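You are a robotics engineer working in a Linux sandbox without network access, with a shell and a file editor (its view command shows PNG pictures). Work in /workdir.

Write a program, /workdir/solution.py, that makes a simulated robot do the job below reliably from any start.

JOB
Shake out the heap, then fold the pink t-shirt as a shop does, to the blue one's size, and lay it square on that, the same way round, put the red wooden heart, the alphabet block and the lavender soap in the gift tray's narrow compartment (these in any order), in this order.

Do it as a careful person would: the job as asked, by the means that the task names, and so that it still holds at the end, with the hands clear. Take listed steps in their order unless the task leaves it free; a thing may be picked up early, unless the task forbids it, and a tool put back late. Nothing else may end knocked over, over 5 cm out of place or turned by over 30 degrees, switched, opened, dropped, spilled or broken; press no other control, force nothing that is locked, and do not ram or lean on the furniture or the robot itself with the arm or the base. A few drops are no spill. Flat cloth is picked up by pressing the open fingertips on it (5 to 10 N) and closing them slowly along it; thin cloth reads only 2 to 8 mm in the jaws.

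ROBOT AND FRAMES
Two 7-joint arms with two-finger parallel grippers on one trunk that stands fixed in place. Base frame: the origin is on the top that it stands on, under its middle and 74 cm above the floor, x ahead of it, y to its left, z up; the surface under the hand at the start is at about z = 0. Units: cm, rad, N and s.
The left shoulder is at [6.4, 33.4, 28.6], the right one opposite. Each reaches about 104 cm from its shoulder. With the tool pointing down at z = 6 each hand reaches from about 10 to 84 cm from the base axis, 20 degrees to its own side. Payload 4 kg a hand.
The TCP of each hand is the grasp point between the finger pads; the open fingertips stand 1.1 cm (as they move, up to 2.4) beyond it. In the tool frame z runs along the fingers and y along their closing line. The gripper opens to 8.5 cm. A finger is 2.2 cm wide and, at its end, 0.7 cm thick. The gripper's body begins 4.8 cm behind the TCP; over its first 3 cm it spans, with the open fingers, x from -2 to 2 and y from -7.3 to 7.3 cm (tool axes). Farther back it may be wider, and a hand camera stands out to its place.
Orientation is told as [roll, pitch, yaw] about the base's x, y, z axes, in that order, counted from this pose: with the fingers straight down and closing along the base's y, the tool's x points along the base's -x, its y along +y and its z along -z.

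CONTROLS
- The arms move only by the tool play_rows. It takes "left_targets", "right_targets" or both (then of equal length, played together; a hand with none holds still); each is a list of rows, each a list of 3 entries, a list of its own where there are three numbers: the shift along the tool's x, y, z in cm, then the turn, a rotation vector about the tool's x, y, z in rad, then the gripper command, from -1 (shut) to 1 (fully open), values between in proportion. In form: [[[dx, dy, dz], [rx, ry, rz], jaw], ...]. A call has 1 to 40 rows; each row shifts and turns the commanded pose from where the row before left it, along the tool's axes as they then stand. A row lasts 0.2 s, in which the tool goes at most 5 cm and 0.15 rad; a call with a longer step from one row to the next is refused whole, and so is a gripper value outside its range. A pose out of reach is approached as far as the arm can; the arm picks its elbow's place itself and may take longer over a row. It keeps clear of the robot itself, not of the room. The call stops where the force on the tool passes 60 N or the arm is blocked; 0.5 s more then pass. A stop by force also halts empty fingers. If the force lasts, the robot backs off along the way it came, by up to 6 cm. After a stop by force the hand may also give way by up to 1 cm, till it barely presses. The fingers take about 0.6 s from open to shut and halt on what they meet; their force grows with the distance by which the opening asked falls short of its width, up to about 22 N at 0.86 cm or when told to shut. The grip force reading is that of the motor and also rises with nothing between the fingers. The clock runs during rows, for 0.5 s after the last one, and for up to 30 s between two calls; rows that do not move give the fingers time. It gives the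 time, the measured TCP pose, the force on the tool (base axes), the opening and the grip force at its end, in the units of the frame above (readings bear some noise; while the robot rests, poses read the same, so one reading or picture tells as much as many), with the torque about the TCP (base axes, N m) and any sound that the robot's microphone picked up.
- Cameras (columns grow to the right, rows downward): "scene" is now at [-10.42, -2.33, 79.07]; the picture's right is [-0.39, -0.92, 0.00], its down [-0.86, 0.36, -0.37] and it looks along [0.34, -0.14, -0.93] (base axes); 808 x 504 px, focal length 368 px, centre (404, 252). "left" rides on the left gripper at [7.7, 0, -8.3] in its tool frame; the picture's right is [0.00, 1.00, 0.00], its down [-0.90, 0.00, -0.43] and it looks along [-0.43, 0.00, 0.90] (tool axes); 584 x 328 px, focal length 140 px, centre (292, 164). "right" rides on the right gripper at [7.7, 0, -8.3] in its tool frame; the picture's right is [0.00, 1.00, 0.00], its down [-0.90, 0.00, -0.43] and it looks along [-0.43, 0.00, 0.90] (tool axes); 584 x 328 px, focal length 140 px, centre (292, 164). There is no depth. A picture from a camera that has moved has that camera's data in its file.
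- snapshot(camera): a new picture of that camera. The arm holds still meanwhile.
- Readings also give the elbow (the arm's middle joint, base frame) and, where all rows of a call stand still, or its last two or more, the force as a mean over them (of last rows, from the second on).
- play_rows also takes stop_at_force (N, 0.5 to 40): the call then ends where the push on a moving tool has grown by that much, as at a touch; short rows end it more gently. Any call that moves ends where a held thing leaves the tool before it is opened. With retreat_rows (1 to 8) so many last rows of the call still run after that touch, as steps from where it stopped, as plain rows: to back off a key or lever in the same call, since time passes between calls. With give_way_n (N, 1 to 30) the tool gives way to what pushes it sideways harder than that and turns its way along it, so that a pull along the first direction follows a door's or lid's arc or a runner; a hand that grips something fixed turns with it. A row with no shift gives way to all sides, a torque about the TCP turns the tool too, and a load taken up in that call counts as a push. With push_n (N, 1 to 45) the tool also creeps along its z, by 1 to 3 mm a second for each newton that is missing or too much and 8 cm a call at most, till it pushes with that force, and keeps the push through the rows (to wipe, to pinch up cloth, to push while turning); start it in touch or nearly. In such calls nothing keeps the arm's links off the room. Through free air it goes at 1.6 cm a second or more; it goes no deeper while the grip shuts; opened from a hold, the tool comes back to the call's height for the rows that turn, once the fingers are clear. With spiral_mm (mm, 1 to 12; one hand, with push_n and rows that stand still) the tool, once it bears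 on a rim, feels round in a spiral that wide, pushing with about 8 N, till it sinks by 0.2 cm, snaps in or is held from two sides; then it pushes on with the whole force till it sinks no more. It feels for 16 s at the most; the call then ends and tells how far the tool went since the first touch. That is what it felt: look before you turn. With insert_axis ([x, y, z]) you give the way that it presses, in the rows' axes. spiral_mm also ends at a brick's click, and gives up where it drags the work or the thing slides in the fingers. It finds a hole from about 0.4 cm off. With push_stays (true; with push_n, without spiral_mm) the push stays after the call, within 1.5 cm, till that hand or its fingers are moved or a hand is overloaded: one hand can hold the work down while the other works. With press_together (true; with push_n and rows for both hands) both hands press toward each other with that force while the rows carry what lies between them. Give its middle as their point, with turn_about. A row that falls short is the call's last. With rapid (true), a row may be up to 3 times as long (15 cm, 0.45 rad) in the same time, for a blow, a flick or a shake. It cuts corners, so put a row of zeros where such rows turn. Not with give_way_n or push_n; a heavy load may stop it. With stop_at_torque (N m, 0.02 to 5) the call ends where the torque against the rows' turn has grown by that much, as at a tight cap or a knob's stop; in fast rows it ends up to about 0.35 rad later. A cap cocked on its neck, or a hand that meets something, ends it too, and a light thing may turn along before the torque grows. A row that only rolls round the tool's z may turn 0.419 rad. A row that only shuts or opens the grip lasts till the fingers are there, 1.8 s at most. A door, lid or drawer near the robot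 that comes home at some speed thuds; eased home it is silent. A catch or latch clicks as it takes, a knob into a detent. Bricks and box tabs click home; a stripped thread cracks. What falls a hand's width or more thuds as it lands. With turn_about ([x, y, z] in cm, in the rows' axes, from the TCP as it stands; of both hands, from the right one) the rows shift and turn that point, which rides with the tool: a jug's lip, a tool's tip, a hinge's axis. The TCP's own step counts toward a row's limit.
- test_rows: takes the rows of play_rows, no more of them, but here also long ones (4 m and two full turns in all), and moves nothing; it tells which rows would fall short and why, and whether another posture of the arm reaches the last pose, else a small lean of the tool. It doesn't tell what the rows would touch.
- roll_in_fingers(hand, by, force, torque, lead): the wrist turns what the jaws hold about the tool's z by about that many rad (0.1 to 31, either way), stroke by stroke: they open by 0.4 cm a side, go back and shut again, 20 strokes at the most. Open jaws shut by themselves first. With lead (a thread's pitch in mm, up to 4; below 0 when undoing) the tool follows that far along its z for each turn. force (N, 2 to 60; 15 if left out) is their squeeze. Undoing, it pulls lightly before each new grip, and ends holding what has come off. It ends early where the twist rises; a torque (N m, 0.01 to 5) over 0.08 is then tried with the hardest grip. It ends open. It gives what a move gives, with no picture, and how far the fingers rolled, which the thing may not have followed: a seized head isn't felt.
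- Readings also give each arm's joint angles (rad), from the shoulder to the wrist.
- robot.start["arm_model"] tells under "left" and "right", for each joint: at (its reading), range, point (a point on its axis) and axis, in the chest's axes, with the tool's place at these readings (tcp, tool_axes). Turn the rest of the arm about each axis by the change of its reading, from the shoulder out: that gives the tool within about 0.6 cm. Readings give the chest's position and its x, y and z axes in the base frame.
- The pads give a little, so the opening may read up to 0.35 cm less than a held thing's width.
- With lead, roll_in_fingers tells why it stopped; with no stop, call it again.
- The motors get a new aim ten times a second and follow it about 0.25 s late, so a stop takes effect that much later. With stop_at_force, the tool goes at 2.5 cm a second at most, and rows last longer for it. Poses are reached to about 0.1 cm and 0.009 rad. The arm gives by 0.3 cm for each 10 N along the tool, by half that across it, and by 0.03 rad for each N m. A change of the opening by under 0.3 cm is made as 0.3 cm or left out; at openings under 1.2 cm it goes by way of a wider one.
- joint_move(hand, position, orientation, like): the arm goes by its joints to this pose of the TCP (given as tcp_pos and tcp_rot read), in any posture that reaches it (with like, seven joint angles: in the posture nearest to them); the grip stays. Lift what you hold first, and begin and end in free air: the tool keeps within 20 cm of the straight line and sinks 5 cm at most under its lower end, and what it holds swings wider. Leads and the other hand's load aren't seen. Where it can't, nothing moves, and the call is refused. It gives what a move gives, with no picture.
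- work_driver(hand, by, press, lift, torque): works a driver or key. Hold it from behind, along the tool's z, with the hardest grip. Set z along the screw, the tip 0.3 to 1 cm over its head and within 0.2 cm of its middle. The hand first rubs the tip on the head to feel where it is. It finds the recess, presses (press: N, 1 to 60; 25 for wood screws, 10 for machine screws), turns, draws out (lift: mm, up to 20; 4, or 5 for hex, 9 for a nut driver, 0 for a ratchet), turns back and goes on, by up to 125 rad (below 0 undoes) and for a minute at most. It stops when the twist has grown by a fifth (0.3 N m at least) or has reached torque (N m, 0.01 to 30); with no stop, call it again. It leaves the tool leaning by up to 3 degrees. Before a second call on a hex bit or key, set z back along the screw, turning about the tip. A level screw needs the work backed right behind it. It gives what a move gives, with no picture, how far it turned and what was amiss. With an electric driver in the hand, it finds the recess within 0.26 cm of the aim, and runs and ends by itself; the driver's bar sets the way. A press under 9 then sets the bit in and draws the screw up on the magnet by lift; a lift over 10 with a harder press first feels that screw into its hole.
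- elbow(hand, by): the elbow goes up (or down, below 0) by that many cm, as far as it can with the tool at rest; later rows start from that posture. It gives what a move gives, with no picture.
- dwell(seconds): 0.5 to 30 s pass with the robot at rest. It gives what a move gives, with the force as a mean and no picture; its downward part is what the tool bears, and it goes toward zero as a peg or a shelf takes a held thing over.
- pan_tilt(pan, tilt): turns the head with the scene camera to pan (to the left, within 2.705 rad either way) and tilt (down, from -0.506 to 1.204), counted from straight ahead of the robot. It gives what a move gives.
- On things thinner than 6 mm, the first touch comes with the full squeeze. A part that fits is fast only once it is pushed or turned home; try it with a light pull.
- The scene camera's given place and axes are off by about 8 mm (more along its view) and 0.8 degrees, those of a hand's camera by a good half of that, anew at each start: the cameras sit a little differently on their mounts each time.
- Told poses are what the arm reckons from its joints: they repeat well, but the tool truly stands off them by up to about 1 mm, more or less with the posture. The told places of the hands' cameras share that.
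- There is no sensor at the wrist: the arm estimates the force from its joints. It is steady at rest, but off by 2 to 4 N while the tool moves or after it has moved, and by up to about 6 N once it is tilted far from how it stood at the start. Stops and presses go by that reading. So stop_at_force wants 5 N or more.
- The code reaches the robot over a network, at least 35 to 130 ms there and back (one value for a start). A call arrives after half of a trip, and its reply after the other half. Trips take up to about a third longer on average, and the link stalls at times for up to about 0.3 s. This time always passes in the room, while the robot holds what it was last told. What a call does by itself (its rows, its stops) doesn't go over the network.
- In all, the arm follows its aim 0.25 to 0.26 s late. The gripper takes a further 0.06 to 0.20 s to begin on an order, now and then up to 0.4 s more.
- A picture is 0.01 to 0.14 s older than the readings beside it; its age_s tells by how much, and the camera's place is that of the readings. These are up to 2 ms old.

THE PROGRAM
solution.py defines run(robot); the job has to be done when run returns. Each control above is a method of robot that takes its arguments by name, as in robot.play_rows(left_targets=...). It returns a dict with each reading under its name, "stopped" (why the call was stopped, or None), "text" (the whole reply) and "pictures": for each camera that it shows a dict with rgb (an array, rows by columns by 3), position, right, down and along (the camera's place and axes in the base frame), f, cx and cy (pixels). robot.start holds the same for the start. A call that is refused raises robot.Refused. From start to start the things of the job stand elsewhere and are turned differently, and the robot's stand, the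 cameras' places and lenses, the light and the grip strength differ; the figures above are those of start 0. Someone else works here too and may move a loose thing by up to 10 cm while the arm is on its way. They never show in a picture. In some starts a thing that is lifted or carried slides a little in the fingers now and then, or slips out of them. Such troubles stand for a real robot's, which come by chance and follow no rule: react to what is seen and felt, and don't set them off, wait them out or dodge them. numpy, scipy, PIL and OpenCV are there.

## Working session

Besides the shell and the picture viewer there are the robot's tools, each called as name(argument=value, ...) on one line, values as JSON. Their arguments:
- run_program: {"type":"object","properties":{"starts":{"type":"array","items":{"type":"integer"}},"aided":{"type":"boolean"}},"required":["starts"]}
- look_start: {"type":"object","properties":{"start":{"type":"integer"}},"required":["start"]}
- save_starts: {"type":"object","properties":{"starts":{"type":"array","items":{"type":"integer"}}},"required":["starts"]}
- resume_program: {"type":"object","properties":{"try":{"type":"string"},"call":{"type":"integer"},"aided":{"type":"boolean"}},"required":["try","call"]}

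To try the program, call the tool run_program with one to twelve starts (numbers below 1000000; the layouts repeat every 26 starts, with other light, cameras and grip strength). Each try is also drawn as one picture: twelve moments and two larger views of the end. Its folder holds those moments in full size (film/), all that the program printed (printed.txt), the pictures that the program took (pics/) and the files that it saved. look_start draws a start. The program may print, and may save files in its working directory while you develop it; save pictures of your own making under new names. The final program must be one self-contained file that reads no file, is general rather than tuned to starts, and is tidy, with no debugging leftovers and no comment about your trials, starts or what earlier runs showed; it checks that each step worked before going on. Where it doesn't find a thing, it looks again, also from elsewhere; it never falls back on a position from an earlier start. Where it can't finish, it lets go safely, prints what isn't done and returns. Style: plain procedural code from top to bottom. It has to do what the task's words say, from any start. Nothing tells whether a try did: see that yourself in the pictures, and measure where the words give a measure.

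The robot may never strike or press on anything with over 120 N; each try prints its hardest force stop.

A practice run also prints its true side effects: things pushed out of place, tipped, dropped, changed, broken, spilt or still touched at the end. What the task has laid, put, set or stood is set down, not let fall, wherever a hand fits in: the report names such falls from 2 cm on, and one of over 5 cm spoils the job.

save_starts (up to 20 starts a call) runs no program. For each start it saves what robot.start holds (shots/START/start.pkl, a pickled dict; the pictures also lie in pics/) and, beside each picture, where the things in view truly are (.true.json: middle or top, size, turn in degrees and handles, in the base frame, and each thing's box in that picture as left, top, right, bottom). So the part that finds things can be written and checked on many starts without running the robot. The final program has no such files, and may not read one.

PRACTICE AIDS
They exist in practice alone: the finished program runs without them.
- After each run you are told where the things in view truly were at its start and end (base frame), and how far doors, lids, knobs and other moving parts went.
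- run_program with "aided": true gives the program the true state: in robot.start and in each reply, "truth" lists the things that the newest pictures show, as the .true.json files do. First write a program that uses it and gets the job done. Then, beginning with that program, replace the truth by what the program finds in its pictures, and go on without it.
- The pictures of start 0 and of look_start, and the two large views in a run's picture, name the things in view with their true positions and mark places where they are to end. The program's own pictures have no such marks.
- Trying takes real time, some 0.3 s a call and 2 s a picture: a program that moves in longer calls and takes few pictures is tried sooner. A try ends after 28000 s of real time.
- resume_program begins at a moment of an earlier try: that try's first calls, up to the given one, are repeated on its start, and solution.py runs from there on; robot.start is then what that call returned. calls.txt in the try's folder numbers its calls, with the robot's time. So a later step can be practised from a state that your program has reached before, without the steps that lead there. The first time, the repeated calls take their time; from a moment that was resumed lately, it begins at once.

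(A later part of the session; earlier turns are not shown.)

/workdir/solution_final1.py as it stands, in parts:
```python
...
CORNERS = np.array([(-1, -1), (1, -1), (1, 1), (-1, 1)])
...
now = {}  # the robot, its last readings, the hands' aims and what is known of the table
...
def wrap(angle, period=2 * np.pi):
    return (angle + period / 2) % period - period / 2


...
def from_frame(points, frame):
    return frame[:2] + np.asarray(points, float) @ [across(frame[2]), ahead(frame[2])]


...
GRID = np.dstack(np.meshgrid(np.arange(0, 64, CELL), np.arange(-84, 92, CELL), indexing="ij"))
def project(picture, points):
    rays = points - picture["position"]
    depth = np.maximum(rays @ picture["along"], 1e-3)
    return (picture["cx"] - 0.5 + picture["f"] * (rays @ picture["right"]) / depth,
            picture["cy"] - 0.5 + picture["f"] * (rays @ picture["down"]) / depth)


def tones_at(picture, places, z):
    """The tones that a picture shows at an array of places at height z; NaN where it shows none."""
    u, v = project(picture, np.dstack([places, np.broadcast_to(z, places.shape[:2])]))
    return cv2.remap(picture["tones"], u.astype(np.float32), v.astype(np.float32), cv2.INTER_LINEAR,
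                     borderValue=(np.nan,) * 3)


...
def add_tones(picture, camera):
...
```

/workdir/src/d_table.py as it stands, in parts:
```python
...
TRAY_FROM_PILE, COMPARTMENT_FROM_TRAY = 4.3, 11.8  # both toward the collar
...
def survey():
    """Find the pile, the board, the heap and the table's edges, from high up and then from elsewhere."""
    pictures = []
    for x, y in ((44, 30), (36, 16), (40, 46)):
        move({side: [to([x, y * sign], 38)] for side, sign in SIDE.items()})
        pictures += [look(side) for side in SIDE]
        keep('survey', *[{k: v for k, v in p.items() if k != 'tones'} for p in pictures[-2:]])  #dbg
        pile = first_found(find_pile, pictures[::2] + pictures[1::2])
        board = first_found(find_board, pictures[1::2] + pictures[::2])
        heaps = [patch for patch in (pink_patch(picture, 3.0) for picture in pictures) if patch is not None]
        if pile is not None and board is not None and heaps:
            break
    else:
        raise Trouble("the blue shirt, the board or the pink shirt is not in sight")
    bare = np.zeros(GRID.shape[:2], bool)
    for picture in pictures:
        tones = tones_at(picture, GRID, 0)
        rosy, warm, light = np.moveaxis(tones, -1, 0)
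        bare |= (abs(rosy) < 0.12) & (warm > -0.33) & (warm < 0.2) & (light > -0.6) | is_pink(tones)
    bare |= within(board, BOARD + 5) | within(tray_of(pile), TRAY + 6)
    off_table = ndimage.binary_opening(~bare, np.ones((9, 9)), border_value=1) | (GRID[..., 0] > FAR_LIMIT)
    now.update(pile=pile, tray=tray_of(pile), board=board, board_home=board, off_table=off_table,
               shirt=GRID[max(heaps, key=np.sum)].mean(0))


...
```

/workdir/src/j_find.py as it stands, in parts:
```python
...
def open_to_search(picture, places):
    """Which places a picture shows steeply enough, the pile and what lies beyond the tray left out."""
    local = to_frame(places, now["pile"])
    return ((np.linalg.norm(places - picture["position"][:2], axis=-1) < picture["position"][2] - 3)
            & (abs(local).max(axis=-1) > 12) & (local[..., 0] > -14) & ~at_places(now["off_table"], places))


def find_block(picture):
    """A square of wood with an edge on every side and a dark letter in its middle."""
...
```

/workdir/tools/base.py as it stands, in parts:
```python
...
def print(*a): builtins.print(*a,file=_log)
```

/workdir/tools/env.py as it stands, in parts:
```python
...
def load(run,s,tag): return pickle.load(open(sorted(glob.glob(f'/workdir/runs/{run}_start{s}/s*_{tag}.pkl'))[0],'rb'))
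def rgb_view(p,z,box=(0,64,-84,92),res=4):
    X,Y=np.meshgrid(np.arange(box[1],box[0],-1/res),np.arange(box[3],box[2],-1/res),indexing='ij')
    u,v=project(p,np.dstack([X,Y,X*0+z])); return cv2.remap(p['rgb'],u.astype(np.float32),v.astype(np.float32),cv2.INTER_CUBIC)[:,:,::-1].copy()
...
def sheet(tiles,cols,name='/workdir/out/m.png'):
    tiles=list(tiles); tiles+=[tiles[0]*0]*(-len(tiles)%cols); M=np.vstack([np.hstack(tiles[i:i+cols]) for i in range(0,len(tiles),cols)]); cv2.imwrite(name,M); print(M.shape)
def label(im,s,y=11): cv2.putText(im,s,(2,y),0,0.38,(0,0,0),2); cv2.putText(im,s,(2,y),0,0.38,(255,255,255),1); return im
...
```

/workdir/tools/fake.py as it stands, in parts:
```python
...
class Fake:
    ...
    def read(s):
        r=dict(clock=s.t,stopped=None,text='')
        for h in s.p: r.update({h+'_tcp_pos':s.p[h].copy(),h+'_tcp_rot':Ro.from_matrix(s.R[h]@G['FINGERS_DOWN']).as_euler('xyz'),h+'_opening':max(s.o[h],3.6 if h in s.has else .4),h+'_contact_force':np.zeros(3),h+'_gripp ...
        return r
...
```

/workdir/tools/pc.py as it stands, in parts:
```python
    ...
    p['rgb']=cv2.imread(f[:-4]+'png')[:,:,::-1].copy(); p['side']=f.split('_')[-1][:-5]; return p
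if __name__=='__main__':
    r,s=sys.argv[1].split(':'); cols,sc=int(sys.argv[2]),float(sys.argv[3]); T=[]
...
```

```bash
cd /workdir; ls runs/044_start167/ | head -40; ls runs/044_start167/pics | head -60; sed -n 55,75p runs/044_start167/calls.txt | cut -c1-150; grep -h "search block" runs/044_start*/log.txt | cut -c1-160 | awk '{print}' | head -70
```

```text
calls.txt
film
film.png
log.txt
pics
printed.txt
s015_survey.pkl
s017_hover.pkl
s019_hover.pkl
s023_near.pkl
s029_dropped.pkl
s031_hover.pkl
s033_hover.pkl
s035_hover.pkl
s037_hover.pkl
s039_hover.pkl
s043_near.pkl
s045_near.pkl
s047_near.pkl
s053_hover.pkl
s055_hover.pkl
s057_hover.pkl
s059_hover.pkl
s061_hover.pkl
s065_near.pkl
s067_near.pkl
s069_near.pkl
s075_hover.pkl
s077_hover.pkl
s079_hover.pkl
s081_hover.pkl
s083_hover.pkl
s087_near.pkl
s089_near.pkl
s091_near.pkl
s097_hover.pkl
s099_hover.pkl
s101_hover.pkl
s103_hover.pkl
s105_hover.pkl
000_left.json
000_left.png
000_right.json
000_right.png
000_scene.json
000_scene.png
007_left.json
007_left.png
008_right.json
008_right.png
010_left.json
010_left.png
011_right.json
011_right.png
014_left.json
014_left.png
015_right.json
015_right.png
017_left.json
017_left.png
018_right.json
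018_right.png
020_right.json
020_right.png
023_left.json
023_left.png
028_left.json
028_left.png
036_left.json
036_left.png
039_right.json
039_right.png
041_right.json
041_right.png
044_right.json
044_right.png
046_left.json
046_left.png
049_left.json
049_left.png
053_left.json
053_left.png
056_left.json
056_left.png
058_left.json
058_left.png
065_right.json
065_right.png
068_right.json
068_right.png
070_right.json
070_right.png
073_left.json
073_left.png
075_left.json
075_left.png
080_left.json
080_left.png
082_left.json
082_left.png
55 82.8 s snapshot
56 85.5 s play_rows
57 85.6 s snapshot
58 88.8 s play_rows
59 88.8 s snapshot
60 91.5 s play_rows
61 91.6 s snapshot
62 92.8 s play_rows
63 94.6 s play_rows
64 95.4 s play_rows
65 95.5 s snapshot
66 96.9 s play_rows
67 97.0 s snapshot
68 98.4 s play_rows
69 98.5 s snapshot
70 100.2 s play_rows
71 101.0 s play_rows
72 102.4 s play_rows
73 103.2 s play_rows
74 105.8 s play_rows
75 105.9 s snapshot
[17 26] search block [ 42.8 -32.5] [ 42.5 -32.3   0.1] 0.2 {'name': 'alphabet block', 'centre': [42.4, -32.2, 2.6], 'size': [3.6, 3.6, 3.6], 'yaw': 94.0, 'tilt'
[31 56] search block [ 42.8 -32.5] None 0.03 {'name': 'alphabet block', 'centre': [23.6, 18.8, 2.3], 'size': [3.6, 3.6, 3.6], 'yaw': 93.0, 'tilt': 0, 'foot_top_
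[33 59] search block [ 52.8 -32.8] None 0.03 {'name': 'alphabet block', 'centre': [23.6, 18.8, 2.3], 'size': [3.6, 3.6, 3.6], 'yaw': 93.0, 'tilt': 0, 'foot_top_
[35 62] search block [ 32.8 -32.3] None 0.03 {'name': 'alphabet block', 'centre': [23.6, 18.8, 2.3], 'size': [3.6, 3.6, 3.6], 'yaw': 93.0, 'tilt': 0, 'foot_top_
[37 65] search block [23.8 21.9] [23.6 19.   0. ] 0.13 {'name': 'alphabet block', 'centre': [23.6, 18.8, 2.3], 'size': [3.6, 3.6, 3.6], 'yaw': 93.0, 'tilt': 0, 
[17 26] search block [ 27.2 -36. ] [ 27.1 -36.4   0.2] 0.17 {'name': 'alphabet block', 'centre': [27.1, -36.6, 2.6], 'size': [3.6, 3.6, 3.6], 'yaw': -78.0, 'til
[31 55] search block [ 27.2 -36. ] None 0.03 {'name': 'alphabet block', 'centre': [30.0, 6.3, 2.3], 'size': [3.6, 3.6, 3.6], 'yaw': 14.0, 'tilt': 90, 'foot_top_
[33 57] search block [ 37.1 -35. ] None 0.03 {'name': 'alphabet block', 'centre': [30.0, 6.3, 2.3], 'size': [3.6, 3.6, 3.6], 'yaw': 14.0, 'tilt': 90, 'foot_top_
[35 60] search block [ 17.2 -37. ] None 0.03 {'name': 'alphabet block', 'centre': [30.0, 6.3, 2.3], 'size': [3.6, 3.6, 3.6], 'yaw': 14.0, 'tilt': 90, 'foot_top_
[37 63] search block [27.  14.2] [30.   6.3  0.3] 0.14 {'name': 'alphabet block', 'centre': [30.0, 6.3, 2.3], 'size': [3.6, 3.6, 3.6], 'yaw': 14.0, 'tilt': 90, 
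[17 25] search block [ 40.4 -21.8] None 0.03 {'name': 'alphabet block', 'centre': [40.5, -21.2, 2.6], 'size': [3.6, 3.6, 3.6], 'yaw': -85.0, 'tilt': 0, 'foot_to
[19 27] search block [ 50.4 -22. ] [ 40.5 -21.3   0.1] 0.13 {'name': 'alphabet block', 'centre': [40.5, -21.2, 2.6], 'size': [3.6, 3.6, 3.6], 'yaw': -85.0, 'til
[33 57] search block [ 40.4 -21.8] None 0.03 {'name': 'alphabet block', 'centre': [26.2, 31.6, 2.3], 'size': [3.6, 3.6, 3.6], 'yaw': -70.0, 'tilt': 0, 'foot_top
[35 60] search block [ 50.4 -22. ] None 0.03 {'name': 'alphabet block', 'centre': [26.2, 31.6, 2.3], 'size': [3.6, 3.6, 3.6], 'yaw': -70.0, 'tilt': 0, 'foot_top
[37 62] search block [ 30.4 -21.6] None 0.03 {'name': 'alphabet block', 'centre': [26.2, 31.6, 2.3], 'size': [3.6, 3.6, 3.6], 'yaw': -70.0, 'tilt': 0, 'foot_top
[39 66] search block [24.1 34. ] [26.2 31.7  0.4] 0.11 {'name': 'alphabet block', 'centre': [26.2, 31.6, 2.3], 'size': [3.6, 3.6, 3.6], 'yaw': -70.0, 'tilt': 0,
[17 27] search block [ 32.3 -25.3] [ 31.9 -25.5   1.4] 0.19 {'name': 'alphabet block', 'centre': [32.0, -25.6, 2.6], 'size': [3.6, 3.6, 3.6], 'yaw': -9.0, 'tilt
[31 58] search block [ 32.3 -25.3] None 0.03 {'name': 'alphabet block', 'centre': [24.4, 31.0, 2.3], 'size': [3.6, 3.6, 3.6], 'yaw': 74.0, 'tilt': 0, 'foot_top_
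[33 60] search block [ 34.7 -15.6] None 0.03 {'name': 'alphabet block', 'centre': [24.4, 31.0, 2.3], 'size': [3.6, 3.6, 3.6], 'yaw': 74.0, 'tilt': 0, 'foot_top_
[35 63] search block [ 29.8 -35. ] None 0.03 {'name': 'alphabet block', 'centre': [24.4, 31.0, 2.3], 'size': [3.6, 3.6, 3.6], 'yaw': 74.0, 'tilt': 0, 'foot_top_
[37 66] search block [27.3 39.6] [27.5 48.8  0.1] 0.04 {'name': 'alphabet block', 'centre': [24.4, 31.0, 2.3], 'size': [3.6, 3.6, 3.6], 'yaw': 74.0, 'tilt': 0, 
[17 24] search block [ 45.3 -33.8] [ 45.4 -33.6   0.5] 0.19 {'name': 'alphabet block', 'centre': [45.5, -33.4, 2.6], 'size': [3.6, 3.6, 3.6], 'yaw': -155.0, 'ti
[31 58] search block [ 45.3 -33.8] None 0.03 {'name': 'alphabet block', 'centre': [27.4, 17.9, 1.8], 'size': [3.6, 3.6, 3.6], 'yaw': -168.0, 'tilt': 90, 'foot_t
[33 60] search block [ 42.  -24.3] None 0.03 {'name': 'alphabet block', 'centre': [27.4, 17.9, 1.8], 'size': [3.6, 3.6, 3.6], 'yaw': -168.0, 'tilt': 90, 'foot_t
[35 62] search block [ 48.6 -43.2] None 0.03 {'name': 'alphabet block', 'centre': [27.4, 17.9, 1.8], 'size': [3.6, 3.6, 3.6], 'yaw': -168.0, 'tilt': 90, 'foot_t
[37 66] search block [22.8 32.4] [28.  18.7  0.7] 0.1 {'name': 'alphabet block', 'centre': [27.4, 17.9, 1.8], 'size': [3.6, 3.6, 3.6], 'yaw': -168.0, 'tilt': 90
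[50 89] search block [28.  18.7] [26.6 17.1  0.3] 0.1 {'name': 'alphabet block', 'centre': [26.2, 17.0, 1.8], 'size': [3.6, 3.6, 3.6], 'yaw': 99.0, 'tilt': 90, 
[56 97] search block [ 45.3 -33.8] None 0.03 {'name': 'alphabet block', 'centre': [26.2, 17.0, 1.8], 'size': [3.6, 3.6, 3.6], 'yaw': 99.0, 'tilt': 90, 'foot_top
[58 100] search block [ 42.  -24.3] None 0.03 {'name': 'alphabet block', 'centre': [26.2, 17.0, 1.8], 'size': [3.6, 3.6, 3.6], 'yaw': 99.0, 'tilt': 90, 'foot_to
[60 104] search block [ 48.6 -43.2] None 0.03 {'name': 'alphabet block', 'centre': [26.2, 17.0, 1.8], 'size': [3.6, 3.6, 3.6], 'yaw': 99.0, 'tilt': 90, 'foot_to
[62 108] search block [22.7 32.4] [26.2 18.2  0.1] 0.1 {'name': 'alphabet block', 'centre': [26.2, 17.0, 1.8], 'size': [3.6, 3.6, 3.6], 'yaw': 99.0, 'tilt': 90,
[84 146] search block [21.9 38.9] [21.  38.6  0.2] 0.14 {'name': 'alphabet block', 'centre': [21.0, 38.6, 2.3], 'size': [3.6, 3.6, 3.6], 'yaw': 125.0, 'tilt': 9
[17 27] search block [ 29.3 -13.7] [ 29.  -13.6   0.5] 0.19 {'name': 'alphabet block', 'centre': [28.9, -13.6, 2.6], 'size': [3.6, 3.6, 3.6], 'yaw': 27.0, 'tilt
[31 56] search block [ 29.3 -13.7] None 0.03 {'name': 'alphabet block', 'centre': [18.7, 28.3, 1.8], 'size': [3.6, 3.6, 3.6], 'yaw': 161.0, 'tilt': 90, 'foot_to
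[33 59] search block [25.8 -4.4] None 0.03 {'name': 'alphabet block', 'centre': [18.7, 28.3, 1.8], 'size': [3.6, 3.6, 3.6], 'yaw': 161.0, 'tilt': 90, 'foot_top_
[35 62] search block [ 32.9 -23.1] None 0.03 {'name': 'alphabet block', 'centre': [18.7, 28.3, 1.8], 'size': [3.6, 3.6, 3.6], 'yaw': 161.0, 'tilt': 90, 'foot_to
[37 66] search block [25.5 42.3] None 0.03 {'name': 'alphabet block', 'centre': [18.7, 28.3, 1.8], 'size': [3.6, 3.6, 3.6], 'yaw': 161.0, 'tilt': 90, 'foot_top_
[39 69] search block [26.8 23.6] [19.7 28.1  1.2] 0.06 {'name': 'alphabet block', 'centre': [18.7, 28.3, 1.8], 'size': [3.6, 3.6, 3.6], 'yaw': 161.0, 'tilt': 90
[61 104] search block [26.8 48.5] [26.5 48.3  1.3] 0.18 {'name': 'alphabet block', 'centre': [26.3, 48.2, 2.3], 'size': [3.6, 3.6, 3.6], 'yaw': 76.0, 'tilt': 90
[17 25] search block [ 29.  -24.3] [ 28.7 -24.    1. ] 0.14 {'name': 'alphabet block', 'centre': [28.6, -23.8, 2.6], 'size': [3.6, 3.6, 3.6], 'yaw': 144.0, 'til
[31 56] search block [ 29.  -24.3] None 0.03 {'name': 'alphabet block', 'centre': [20.0, 27.1, 2.3], 'size': [3.6, 3.6, 3.6], 'yaw': 170.0, 'tilt': 0, 'foot_top
[33 58] search block [ 35.7 -16.8] None 0.03 {'name': 'alphabet block', 'centre': [20.0, 27.1, 2.3], 'size': [3.6, 3.6, 3.6], 'yaw': 170.0, 'tilt': 0, 'foot_top
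[35 61] search block [ 22.3 -31.7] None 0.03 {'name': 'alphabet block', 'centre': [20.0, 27.1, 2.3], 'size': [3.6, 3.6, 3.6], 'yaw': 170.0, 'tilt': 0, 'foot_top
[37 64] search block [22.1 29.9] [20.4 27.3  1.5] 0.07 {'name': 'alphabet block', 'centre': [20.0, 27.1, 2.3], 'size': [3.6, 3.6, 3.6], 'yaw': 170.0, 'tilt': 0,
[17 25] search block [ 44.7 -24.3] [ 44.7 -24.2   1.1] 0.2 {'name': 'alphabet block', 'centre': [44.8, -24.2, 2.6], 'size': [3.6, 3.6, 3.6], 'yaw': -27.0, 'tilt
[31 53] search block [ 44.7 -24.3] None 0.03 {'name': 'alphabet block', 'centre': [23.6, 22.5, 1.8], 'size': [3.6, 3.6, 3.6], 'yaw': -2.0, 'tilt': 0, 'foot_top_
[33 56] search block [ 50.3 -16. ] None 0.03 {'name': 'alphabet block', 'centre': [23.6, 22.5, 1.8], 'size': [3.6, 3.6, 3.6], 'yaw': -2.0, 'tilt': 0, 'foot_top_
[35 58] search block [ 39.2 -32.6] None 0.03 {'name': 'alphabet block', 'centre': [23.6, 22.5, 1.8], 'size': [3.6, 3.6, 3.6], 'yaw': -2.0, 'tilt': 0, 'foot_top_
[37 62] search block [27.4 38.5] [25.4 26.4  1.5] 0.12 {'name': 'alphabet block', 'centre': [23.6, 22.5, 1.8], 'size': [3.6, 3.6, 3.6], 'yaw': -2.0, 'tilt': 0, 
[53 80] search block [ 44.7 -24.3] None 0.03 {'name': 'alphabet block', 'centre': [23.6, 22.5, 1.8], 'size': [3.6, 3.6, 3.6], 'yaw': -2.0, 'tilt': 0, 'foot_top_
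[55 83] search block [ 50.3 -16. ] None 0.03 {'name': 'alphabet block', 'centre': [23.6, 22.5, 1.8], 'size': [3.6, 3.6, 3.6], 'yaw': -2.0, 'tilt': 0, 'foot_top_
[57 86] search block [ 39.2 -32.6] None 0.03 {'name': 'alphabet block', 'centre': [23.6, 22.5, 1.8], 'size': [3.6, 3.6, 3.6], 'yaw': -2.0, 'tilt': 0, 'foot_top_
[59 89] search block [27.4 38.5] [25.5 26.4  1.4] 0.11 {'name': 'alphabet block', 'centre': [23.6, 22.5, 1.8], 'size': [3.6, 3.6, 3.6], 'yaw': -2.0, 'tilt': 0, 
[75 106] search block [ 44.7 -24.3] None 0.03 {'name': 'alphabet block', 'centre': [23.6, 22.5, 1.8], 'size': [3.6, 3.6, 3.6], 'yaw': -2.0, 'tilt': 0, 'foot_top
[77 108] search block [ 50.3 -16. ] None 0.03 {'name': 'alphabet block', 'centre': [23.6, 22.5, 1.8], 'size': [3.6, 3.6, 3.6], 'yaw': -2.0, 'tilt': 0, 'foot_top
[79 111] search block [ 39.2 -32.6] None 0.03 {'name': 'alphabet block', 'centre': [23.6, 22.5, 1.8], 'size': [3.6, 3.6, 3.6], 'yaw': -2.0, 'tilt': 0, 'foot_top
[81 114] search block [27.4 38.5] [25.3 26.4  1.5] 0.11 {'name': 'alphabet block', 'centre': [23.6, 22.5, 1.8], 'size': [3.6, 3.6, 3.6], 'yaw': -2.0, 'tilt': 0,
[97 132] search block [ 44.7 -24.3] None 0.03 {'name': 'alphabet block', 'centre': [23.6, 22.5, 1.8], 'size': [3.6, 3.6, 3.6], 'yaw': -2.0, 'tilt': 0, 'foot_top
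[99 134] search block [ 50.3 -16. ] None 0.03 {'name': 'alphabet block', 'centre': [23.6, 22.5, 1.8], 'size': [3.6, 3.6, 3.6], 'yaw': -2.0, 'tilt': 0, 'foot_top
[101 136] search block [ 39.2 -32.6] None 0.03 {'name': 'alphabet block', 'centre': [23.6, 22.5, 1.8], 'size': [3.6, 3.6, 3.6], 'yaw': -2.0, 'tilt': 0, 'foot_to
[103 140] search block [27.3 38.5] [25.5 26.4  1.4] 0.11 {'name': 'alphabet block', 'centre': [23.6, 22.5, 1.8], 'size': [3.6, 3.6, 3.6], 'yaw': -2.0, 'tilt': 0
[119 158] search block [ 44.7 -24.3] None 0.03 {'name': 'alphabet block', 'centre': [23.6, 22.5, 1.8], 'size': [3.6, 3.6, 3.6], 'yaw': -2.0, 'tilt': 0, 'foot_to
[121 160] search block [ 50.3 -16. ] None 0.03 {'name': 'alphabet block', 'centre': [23.6, 22.5, 1.8], 'size': [3.6, 3.6, 3.6], 'yaw': -2.0, 'tilt': 0, 'foot_to
[123 163] search block [ 39.2 -32.6] None 0.03 {'name': 'alphabet block', 'centre': [23.6, 22.5, 1.8], 'size': [3.6, 3.6, 3.6], 'yaw': -2.0, 'tilt': 0, 'foot_to
[125 167] search block [27.3 38.5] [25.4 26.5  1.4] 0.11 {'name': 'alphabet block', 'centre': [23.6, 22.5, 1.8], 'size': [3.6, 3.6, 3.6], 'yaw': -2.0, 'tilt': 0
[141 184] search block [ 44.7 -24.3] None 0.03 {'name': 'alphabet block', 'centre': [23.6, 22.5, 1.8], 'size': [3.6, 3.6, 3.6], 'yaw': -2.0, 'tilt': 0, 'foot_to
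[143 186] search block [ 50.3 -16. ] None 0.03 {'name': 'alphabet block', 'centre': [23.6, 22.5, 1.8], 'size': [3.6, 3.6, 3.6], 'yaw': -2.0, 'tilt': 0, 'foot_to
[145 189] search block [ 39.2 -32.6] None 0.03 {'name': 'alphabet block', 'centre': [23.6, 22.5, 1.8], 'size': [3.6, 3.6, 3.6], 'yaw': -2.0, 'tilt': 0, 'foot_to
[147 193] search block [27.3 38.5] [25.5 26.4  1.5] 0.12 {'name': 'alphabet block', 'centre': [23.6, 22.5, 1.8], 'size': [3.6, 3.6, 3.6], 'yaw': -2.0, 'tilt': 0
[17 27] search block [ 40.6 -21.7] [ 40.6 -21.6   1.1] 0.21 {'name': 'alphabet block', 'centre': [40.7, -21.7, 2.6], 'size': [3.6, 3.6, 3.6], 'yaw': 61.0, 'tilt
```

```bash
cd /workdir; cat tools/env.py; cat > tools/vw.py <<'E'
# vw.py cols scale RUN:START:file ... : raw pictures from dev pkls
exec(open('/workdir/tools/env.py').read())
cols,sc=int(sys.argv[1]),float(sys.argv[2]); T=[]
for a in sys.argv[3:]:
    r,s,f=a.split(':'); d=pickle.load(open(glob.glob(f'/workdir/runs/{r}_start{s}/s{int(f):03d}_*.pkl')[0],'rb'))
    p=d[0] if isinstance(d,(list,tuple)) else d
    print(a,type(d), list(d.keys()) if isinstance(d,dict) else len(d))
E
python3 tools/vw.py 2 1 044:167:37; cat src/dbg.py
```

```text
import glob,pickle,sys
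for f in sorted(glob.glob('/workdir/src/[a-z]_*.py')): exec(open(f).read())
np.set_printoptions(precision=2,suppress=True,linewidth=200)
def load(run,s,tag): return pickle.load(open(sorted(glob.glob(f'/workdir/runs/{run}_start{s}/s*_{tag}.pkl'))[0],'rb'))
def rgb_view(p,z,box=(0,64,-84,92),res=4):
    X,Y=np.meshgrid(np.arange(box[1],box[0],-1/res),np.arange(box[3],box[2],-1/res),indexing='ij')
    u,v=project(p,np.dstack([X,Y,X*0+z])); return cv2.remap(p['rgb'],u.astype(np.float32),v.astype(np.float32),cv2.INTER_CUBIC)[:,:,::-1].copy()
def px(P,box=(0,64,-84,92),res=4): P=np.atleast_2d(P); return np.int32(np.round(np.c_[(box[3]-P[:,1])*res,(box[1]-P[:,0])*res]))
def sheet(tiles,cols,name='/workdir/out/m.png'):
    tiles=list(tiles); tiles+=[tiles[0]*0]*(-len(tiles)%cols); M=np.vstack([np.hstack(tiles[i:i+cols]) for i in range(0,len(tiles),cols)]); cv2.imwrite(name,M); print(M.shape)
def label(im,s,y=11): cv2.putText(im,s,(2,y),0,0.38,(0,0,0),2); cv2.putText(im,s,(2,y),0,0.38,(255,255,255),1); return im
def tint15(st):
    now['tint']={}; ps=load('015',st,'survey')[0]; add_tones(ps[0],'left'); add_tones(ps[1],'right')
044:167:37 <class 'tuple'> 3
import os, pickle, time, builtins, sys
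np.set_printoptions(precision=1, suppress=True, linewidth=220)
_log = open('log.txt', 'w', buffering=1) if 'runs' in os.getcwd() else sys.stdout
def log(*a):
    builtins.print("[%d %.0f]" % (now.get('n', 0), now['reading']['clock'] if 'reading' in now else 0), *[round(float(x), 2) if isinstance(x, (float, np.floating)) else x for x in a], file=_log)
_call = call
def call(name, **kw):
    now['n'] = now.get('n', 0) + 1
    r = _call(name, **kw)
    for t in r.get('truth') or []:
        now.setdefault('truth', {})[t['name']] = t
    if r.get('stopped') and 'stop_at_force' not in kw: log('STOP', r['stopped'])
    return r
def true(name):
    return next((t for n, t in now.get('truth', {}).items() if name in n), None)
def keep(tag, *things):
    pickle.dump((things, now.get('truth'), now.get('tint')), open("s%03d_%s.pkl" % (now['n'], tag), 'wb'))
def hands(tag):
    log(tag, *["%s:%s F%s o%s j3 %.2f" % (s[0], fingertips(s), reading(s, 'contact_force'), reading(s, 'opening'), reading(s, 'joint angles')[2]) for s in SIDE])
def score():
    t = true('pink')
    if not t or 'own_corners' not in t: return ''
    return 'open %.2f top %.1f' % (t['lies_open'], t['top_z'])
def save_now():
    pickle.dump({k: v for k, v in now.items() if k not in ('robot', 'reading')}, open("n%03d.now" % now['n'], 'wb'))
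def run_number():
    return int(os.getcwd().split('/')[-1][:3]) if 'runs' in os.getcwd() else int(os.environ.get('RUN', 0))
def aims_from_readings():
    call('dwell', seconds=0.5)
    for s in SIDE: now['aim'][s] = np.r_[fingertips(s), np.pi, 0, 0, reading(s, 'opening')]
```

```bash
cd /workdir; cat > tools/vw.py <<'E'
# vw.py cols scale RUN:START:n[:k] ... : top views (z 4.1) around the camera from dev pkls
exec(open('/workdir/tools/env.py').read())
cols,sc=int(sys.argv[1]),float(sys.argv[2]); T=[]
for a in sys.argv[3:]:
    r,s,f=a.split(':'); d=pickle.load(open(glob.glob(f'/workdir/runs/{r}_start{s}/s{int(f):03d}_*.pkl')[0],'rb'))
    p=d[0][0]; c=p['position']
    T.append(label(rgb_view(p,4.1,(c[0]-20,c[0]+14,c[1]-20,c[1]+20),sc),a+' %s'%np.round(c).astype(int)))
h,w=min(t.shape[0] for t in T),min(t.shape[1] for t in T); sheet([t[:h,:w] for t in T],cols)
E
python3 tools/vw.py 3 11 044:167:37 044:167:43 044:167:45 044:167:47 044:160:37 044:159:17
```

```text
(748, 1320, 3)
```

View /workdir/out/m.png

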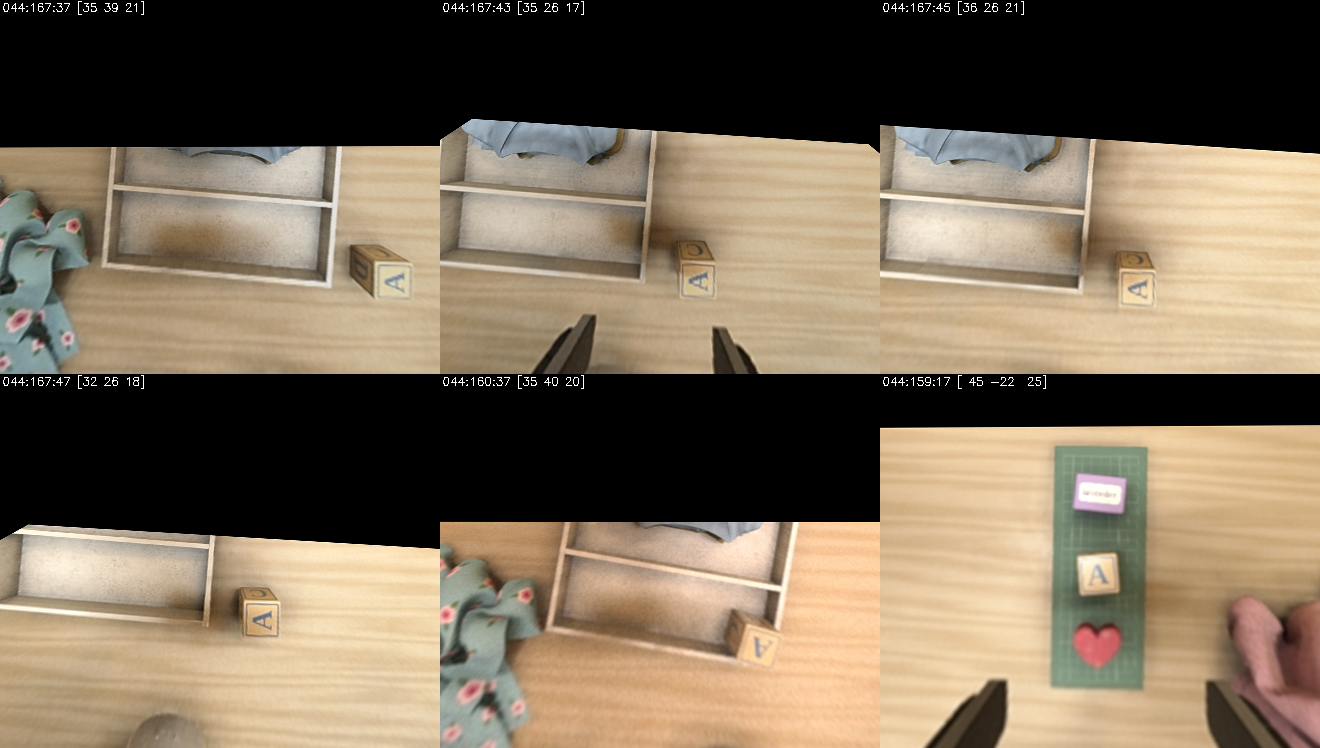

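```bash
cd /workdir; cat > tools/blk_set.py <<'E'
exec(open('/workdir/tools/env.py').read())
import os
S=[]
for f in sorted(glob.glob('/workdir/runs/0[34]*_start*/s*_*.pkl')):
    tag=f.split('_')[-1][:-4]
    if tag not in ('hover','near','dropped','end'): continue
    things,truth,tint=pickle.load(open(f,'rb'))
    if not truth or 'alphabet block' not in truth or len(things)<2: continue
    p,side=things[0],things[1]
    if not isinstance(p,dict) or p['position'][2]>27: continue
    blue=next((t for n,t in truth.items() if 'blue' in n),None); comp=next((t for n,t in truth.items() if 'compartment' in n),None)
    if comp is None: continue
    S.append(dict(f=f,p=p,side=side,tint=tint,truth=truth))
print(len(S)); pickle.dump(S,open('/workdir/out/blk.pkl','wb'))
import collections; print(collections.Counter(s['f'].split('/')[-2][:3] for s in S))
print(S[0]['truth'].keys()); print([t for n,t in S[0]['truth'].items() if 'blue' in n])
E
python3 tools/blk_set.py
```

```text
581
Counter({'044': 345, '037': 122, '042': 114})
dict_keys(['pink baby t-shirt', 'red wooden heart', "gift tray's narrow compartment", 'alphabet block', 'lavender soap', 'small green board', 'folded blue baby t-shirt', 'folded yellow baby t-shirt', 'white gift tray', 'rose-print napkin'])
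[{'name': 'folded blue baby t-shirt', 'centre': [39.7, 22.5, 3.5], 'size': [16.3, 17.8, 2.0], 'yaw': 91.0, 'tilt': 0, 'foot_top_z': [2.5, 4.5]}]
```

```bash
cd /workdir; cat > tools/blk_ev.py <<'E'
# blk_ev.py [module] : evaluate find_block on the saved pictures
exec(open('/workdir/tools/env.py').read())
import time, multiprocessing
if len(sys.argv)>1: exec(open(sys.argv[1]).read())
S=pickle.load(open('/workdir/out/blk.pkl','rb'))
def setup(s):
    comp=next(t for n,t in s['truth'].items() if 'compartment' in n); h=wrap(np.radians(comp['yaw'])-np.pi/2,np.pi)
    now['pile']=np.r_[from_frame([0,COMPARTMENT_FROM_TRAY+TRAY_FROM_PILE],np.r_[comp['top'][:2],h]),h]
    now['off_table']=GRID[...,0]>55; now['tint']=s['tint']
    return add_tones(dict(s['p']),s['side'])
def one(k):
    s=S[k]; p=setup(s); t=s['truth']['alphabet block']; c=np.array(t['centre'])
    u,v=project(p,np.r_[c[:2],c[2]+1.8]); vis=10<u<574 and 8<v<320 and bool(open_to_search(p,c[None,:2])[0])
    t0=time.time(); f=find_block(p); t0=time.time()-t0
    return k,vis,None if f is None else float(np.linalg.norm(f[:2]-c[:2])),None if f is None else float(np.degrees(wrap(f[2]-np.radians(t['yaw']),np.pi/2))),float(now['bs']),float(np.linalg.norm(c[:2]-p['position'][:2])/(p['position'][2]-4)),t0
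if __name__=='__main__':
    R=multiprocessing.Pool(2).map(one,range(len(S)),8); pickle.dump(R,open('/workdir/out/blk_res.pkl','wb'))
    name=lambda k:S[k]['f'].split('/')[-2].replace('_start',':')+':'+S[k]['f'].split('/')[-1][1:4]
    good=[r for r in R if r[2] is not None and r[2]<1.0]; print('visible',sum(r[1] for r in R),'good',len(good),'time',np.mean([r[6] for r in R]))
    print('good scores pct',np.percentile([r[4] for r in good],[0,2,5,10,50]).round(3),'err',np.percentile([r[2] for r in good],[50,90]).round(2),'yaw',np.percentile([abs(r[3]) for r in good],[50,90,98,100]).round(1))
    print('missed',[(name(r[0]),round(r[5],2)) for r in R if r[1] and r[2] is None])
    print('wrong',[(name(r[0]),round(r[2],1),round(r[4],3),round(r[5],2)) for r in R if r[2] is not None and r[2]>=1.0])
E
time python3 tools/blk_ev.py
```

```text
visible 250 good 216 time 0.41033552558820136
good scores pct [0.04 0.05 0.06 0.07 0.13] err [0.23 0.51] yaw [ 2.3  9.9 25.  43.4]
missed [('037:112:401', 0.47), ('037:112:403', 0.35), ('042:141:163', 0.23), ('042:150:358', 0.48), ('042:150:360', 0.36), ('044:158:107', 0.46), ('044:159:017', 0.19), ('044:159:081', 0.66), ('044:172:079', 0.93)]
wrong [('037:114:400', 47.5, 0.134, 3.52), ('037:117:372', 30.8, 0.099, 1.46), ('037:117:390', 58.8, 0.092, 3.03), ('037:121:192', 63.5, 0.138, 3.09), ('037:128:336', 53.8, 0.129, 4.29), ('042:131:241', 3.3, 0.139, 0.85), ('042:132:300', 49.9, 0.174, 3.8), ('042:146:225', 48.7, 0.126, 2.75), ('042:146:243', 65.1, 0.126, 3.32), ('042:150:373', 1.4, 0.087, 0.59), ('042:150:379', 1.4, 0.139, 0.56), ('044:158:089', 35.6, 0.161, 3.0), ('044:159:049', 61.4, 0.099, 3.19), ('044:159:069', 20.0, 0.084, 0.57), ('044:159:089', 60.4, 0.083, 2.9), ('044:159:140', 28.8, 0.069, 1.15), ('044:160:037', 18.0, 0.043, 0.87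), ('044:160:139', 2.4, 0.146, 0.1), ('044:162:043', 2.8, 0.089, 0.53), ('044:162:062', 1.2, 0.097, 1.05), ('044:162:068', 6.3, 0.066, 0.56), ('044:162:070', 6.7, 0.056, 0.42), ('044:165:029', 8.6, 0.074, 0.91), ('044:165:039', 1.0, 0.061, 0.98), ('044:165:045', 3.5, 0.136, 0.52), ('044:165:047', 3.2, 0.095, 0.38), ('044:165:069', 48.3, 0.036, 3.62), ('044:165:149', 66.3, 0.084, 4.28), ('044:165:179', 18.1, 0.05, 1.34), ('044:167:029', 8.2, 0.071, 0.75), ('044:167:037', 4.3, 0.116, 1.18), ('044:167:043', 2.5, 0.073, 0.94), ('044:167:045', 1.3, 0.048, 0.75), ('044:167:059', 4.3, 0.115, 1.18), ('044:167:065', 2.5, 0.08, 0.92), ('044:167:067', 3.1, 0.051, 0.73), ('044:167:081', 4.3, 0.112, 1.17), ('044:167:087', 2.6, 0.068, 0.94), ('044:167:103', 4.3, 0.113, 1.17), ('044:167:109', 2.5, 0.075, 0.92), ('044:167:111', 3.1, 0.05, 0.73), ('044:167:125', 4.3, 0.114, 1.17), ('044:167:131', 2.4, 0.062, 0.91), ('044:167:133', 3.1, 0.053, 0.73), ('044:167:147', 4.3, 0.116, 1.18), ('044:167:153', 2.6, 0.071, 0.95), ('044:167:175', 4.2, 0.085, 1.04), ('044:167:183', 4.3, 0.121, 1.17), ('044:167:207', 3.5, 0.035, 1.2), ('044:167:213', 7.6, 0.08, 0.72), ('044:172:107', 7.1, 0.088, 0.22), ('044:182:043', 2.2, 0.083, 0.57)]
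real	2m3.076s
user	3m37.007s
sys	0m23.326s
```

```bash
cd /workdir; cat > tools/blk_show.py <<'E'
# blk_show.py module cols name... : crop around the found place (left) and the true place (right)
import sys; args=sys.argv[2:]; sys.argv=sys.argv[:2]; __name__='x'
exec(open('/workdir/tools/blk_ev.py').read())
name=lambda k:S[k]['f'].split('/')[-2].replace('_start',':')+':'+S[k]['f'].split('/')[-1][1:4]
idx={name(k):k for k in range(len(S))}; T=[]
for a in args[1:]:
    s=S[idx[a]]; p=setup(s); f=find_block(p); c=np.array(s['truth']['alphabet block']['centre']); m=c if f is None else f
    box=(m[0]-7,m[0]+7,m[1]-7,m[1]+7); im=rgb_view(p,4.1,box,14)
    if f is not None: cv2.polylines(im,[px(from_frame(CORNERS*1.8,f),box,14)],True,(0,0,255),1)
    cv2.circle(im,tuple(int(v) for v in px(c[:2],box,14)[0]),2,(0,255,0),-1)
    T.append(label(im[:196,:196].copy(),'%s %.2f'%(a,now['bs'])))
sheet(T,int(args[0]))
E
touch tools/none.py; python3 tools/blk_show.py tools/none.py 7 037:114:400 037:117:372 037:117:390 037:121:192 037:128:336 042:131:241 042:132:300 042:146:225 042:150:373 044:158:089 044:159:049 044:159:069 044:159:140 044:160:139 044:162:043 044:162:068 044:165:029 044:165:045 044:165:149 044:167:029 044:167:213 044:172:107 044:182:043 037:112:401 037:112:403 042:141:163 042:150:358 044:158:107 044:159:017 044:159:081 044:172:079
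```

```text
(980, 1372, 3)
```

View /workdir/out/m.png

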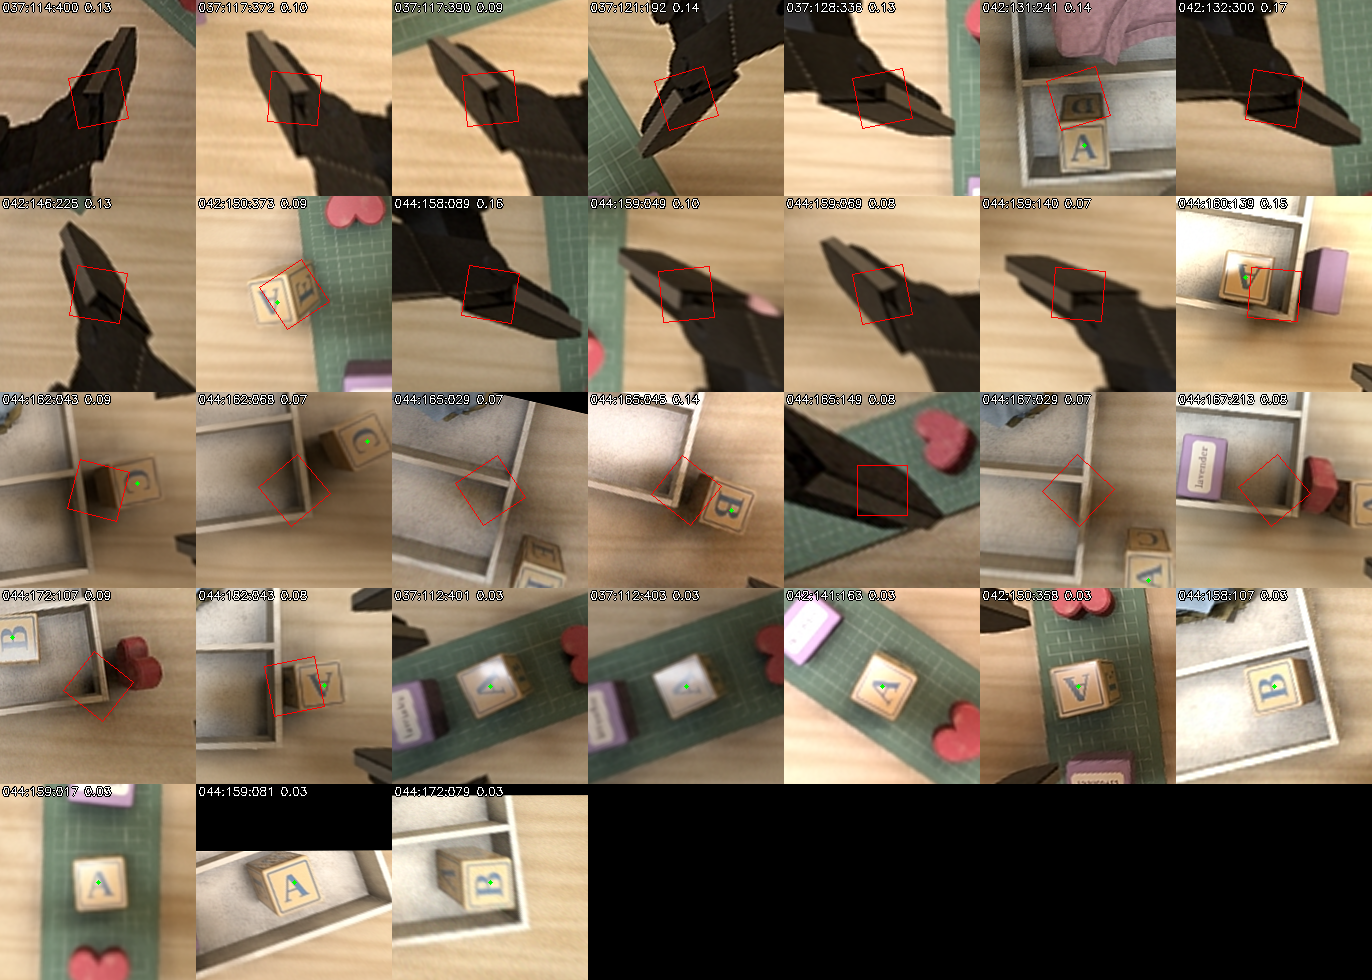

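```bash
cd /workdir; cat > tools/blk_prof.py <<'E'
import sys; __name__='x'
exec(open('/workdir/tools/blk_ev.py').read())
R=pickle.load(open('/workdir/out/blk_res.pkl','rb')); A=[]
loc=np.dstack(np.meshgrid(*[np.arange(-20,21)*0.125]*2,indexing='ij'))
for r in R[::2]:
    if r[2] is None or r[2]>0.6 or abs(r[3])>4: continue
    p=setup(S[r[0]]); f=find_block(p); t=tones_at(p,from_frame(loc,f),4.1)
    if np.isnan(t).any(): continue
    A.append(t)
A=np.array(A); print(len(A)); M=np.mean([np.rot90(A.mean(0),k) for k in range(4)],0)
np.set_printoptions(precision=2,linewidth=250)
for c,n in enumerate(('rosy','warm','light')): print(n,M[20:,12:29,c].mean(1))
ring=np.zeros((41,41),bool); ring[10:31,10:31]=1; ring[12:29,12:29]=0
for c,n in enumerate(('rosy','warm','light')):
    print(n,'ring',np.percentile(A[:,ring,c].mean(1),[0,5,50,95,100]),'centre-ring',np.percentile(A[:,14:27,14:27,c].mean((1,2))-A[:,ring,c].mean(1),[0,5,50,95,100]))
E
python3 tools/blk_prof.py
```

```text
72
rosy [ 0.01  0.01  0.    0.   -0.01 -0.01 -0.03 -0.04 -0.04 -0.04 -0.03 -0.02 -0.01 -0.01 -0.02 -0.04 -0.06 -0.06 -0.06 -0.06 -0.06]
warm [-0.01 -0.01 -0.    0.01  0.02  0.06  0.09  0.13  0.15  0.15  0.13  0.1   0.08  0.07  0.07  0.06  0.02 -0.03 -0.07 -0.09 -0.1 ]
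light [-0.27 -0.27 -0.27 -0.27 -0.26 -0.24 -0.22 -0.2  -0.17 -0.16 -0.18 -0.22 -0.26 -0.29 -0.38 -0.52 -0.61 -0.63 -0.63 -0.62 -0.6 ]
rosy ring [-0.1  -0.08 -0.04  0.01  0.03] centre-ring [0.01 0.02 0.04 0.06 0.07]
warm ring [-0.1  -0.04  0.14  0.32  0.42] centre-ring [-0.29 -0.24 -0.15 -0.07 -0.05]
light ring [-0.69 -0.47 -0.17  0.13  0.15] centre-ring [-0.26 -0.18 -0.11 -0.04 -0.01]
```

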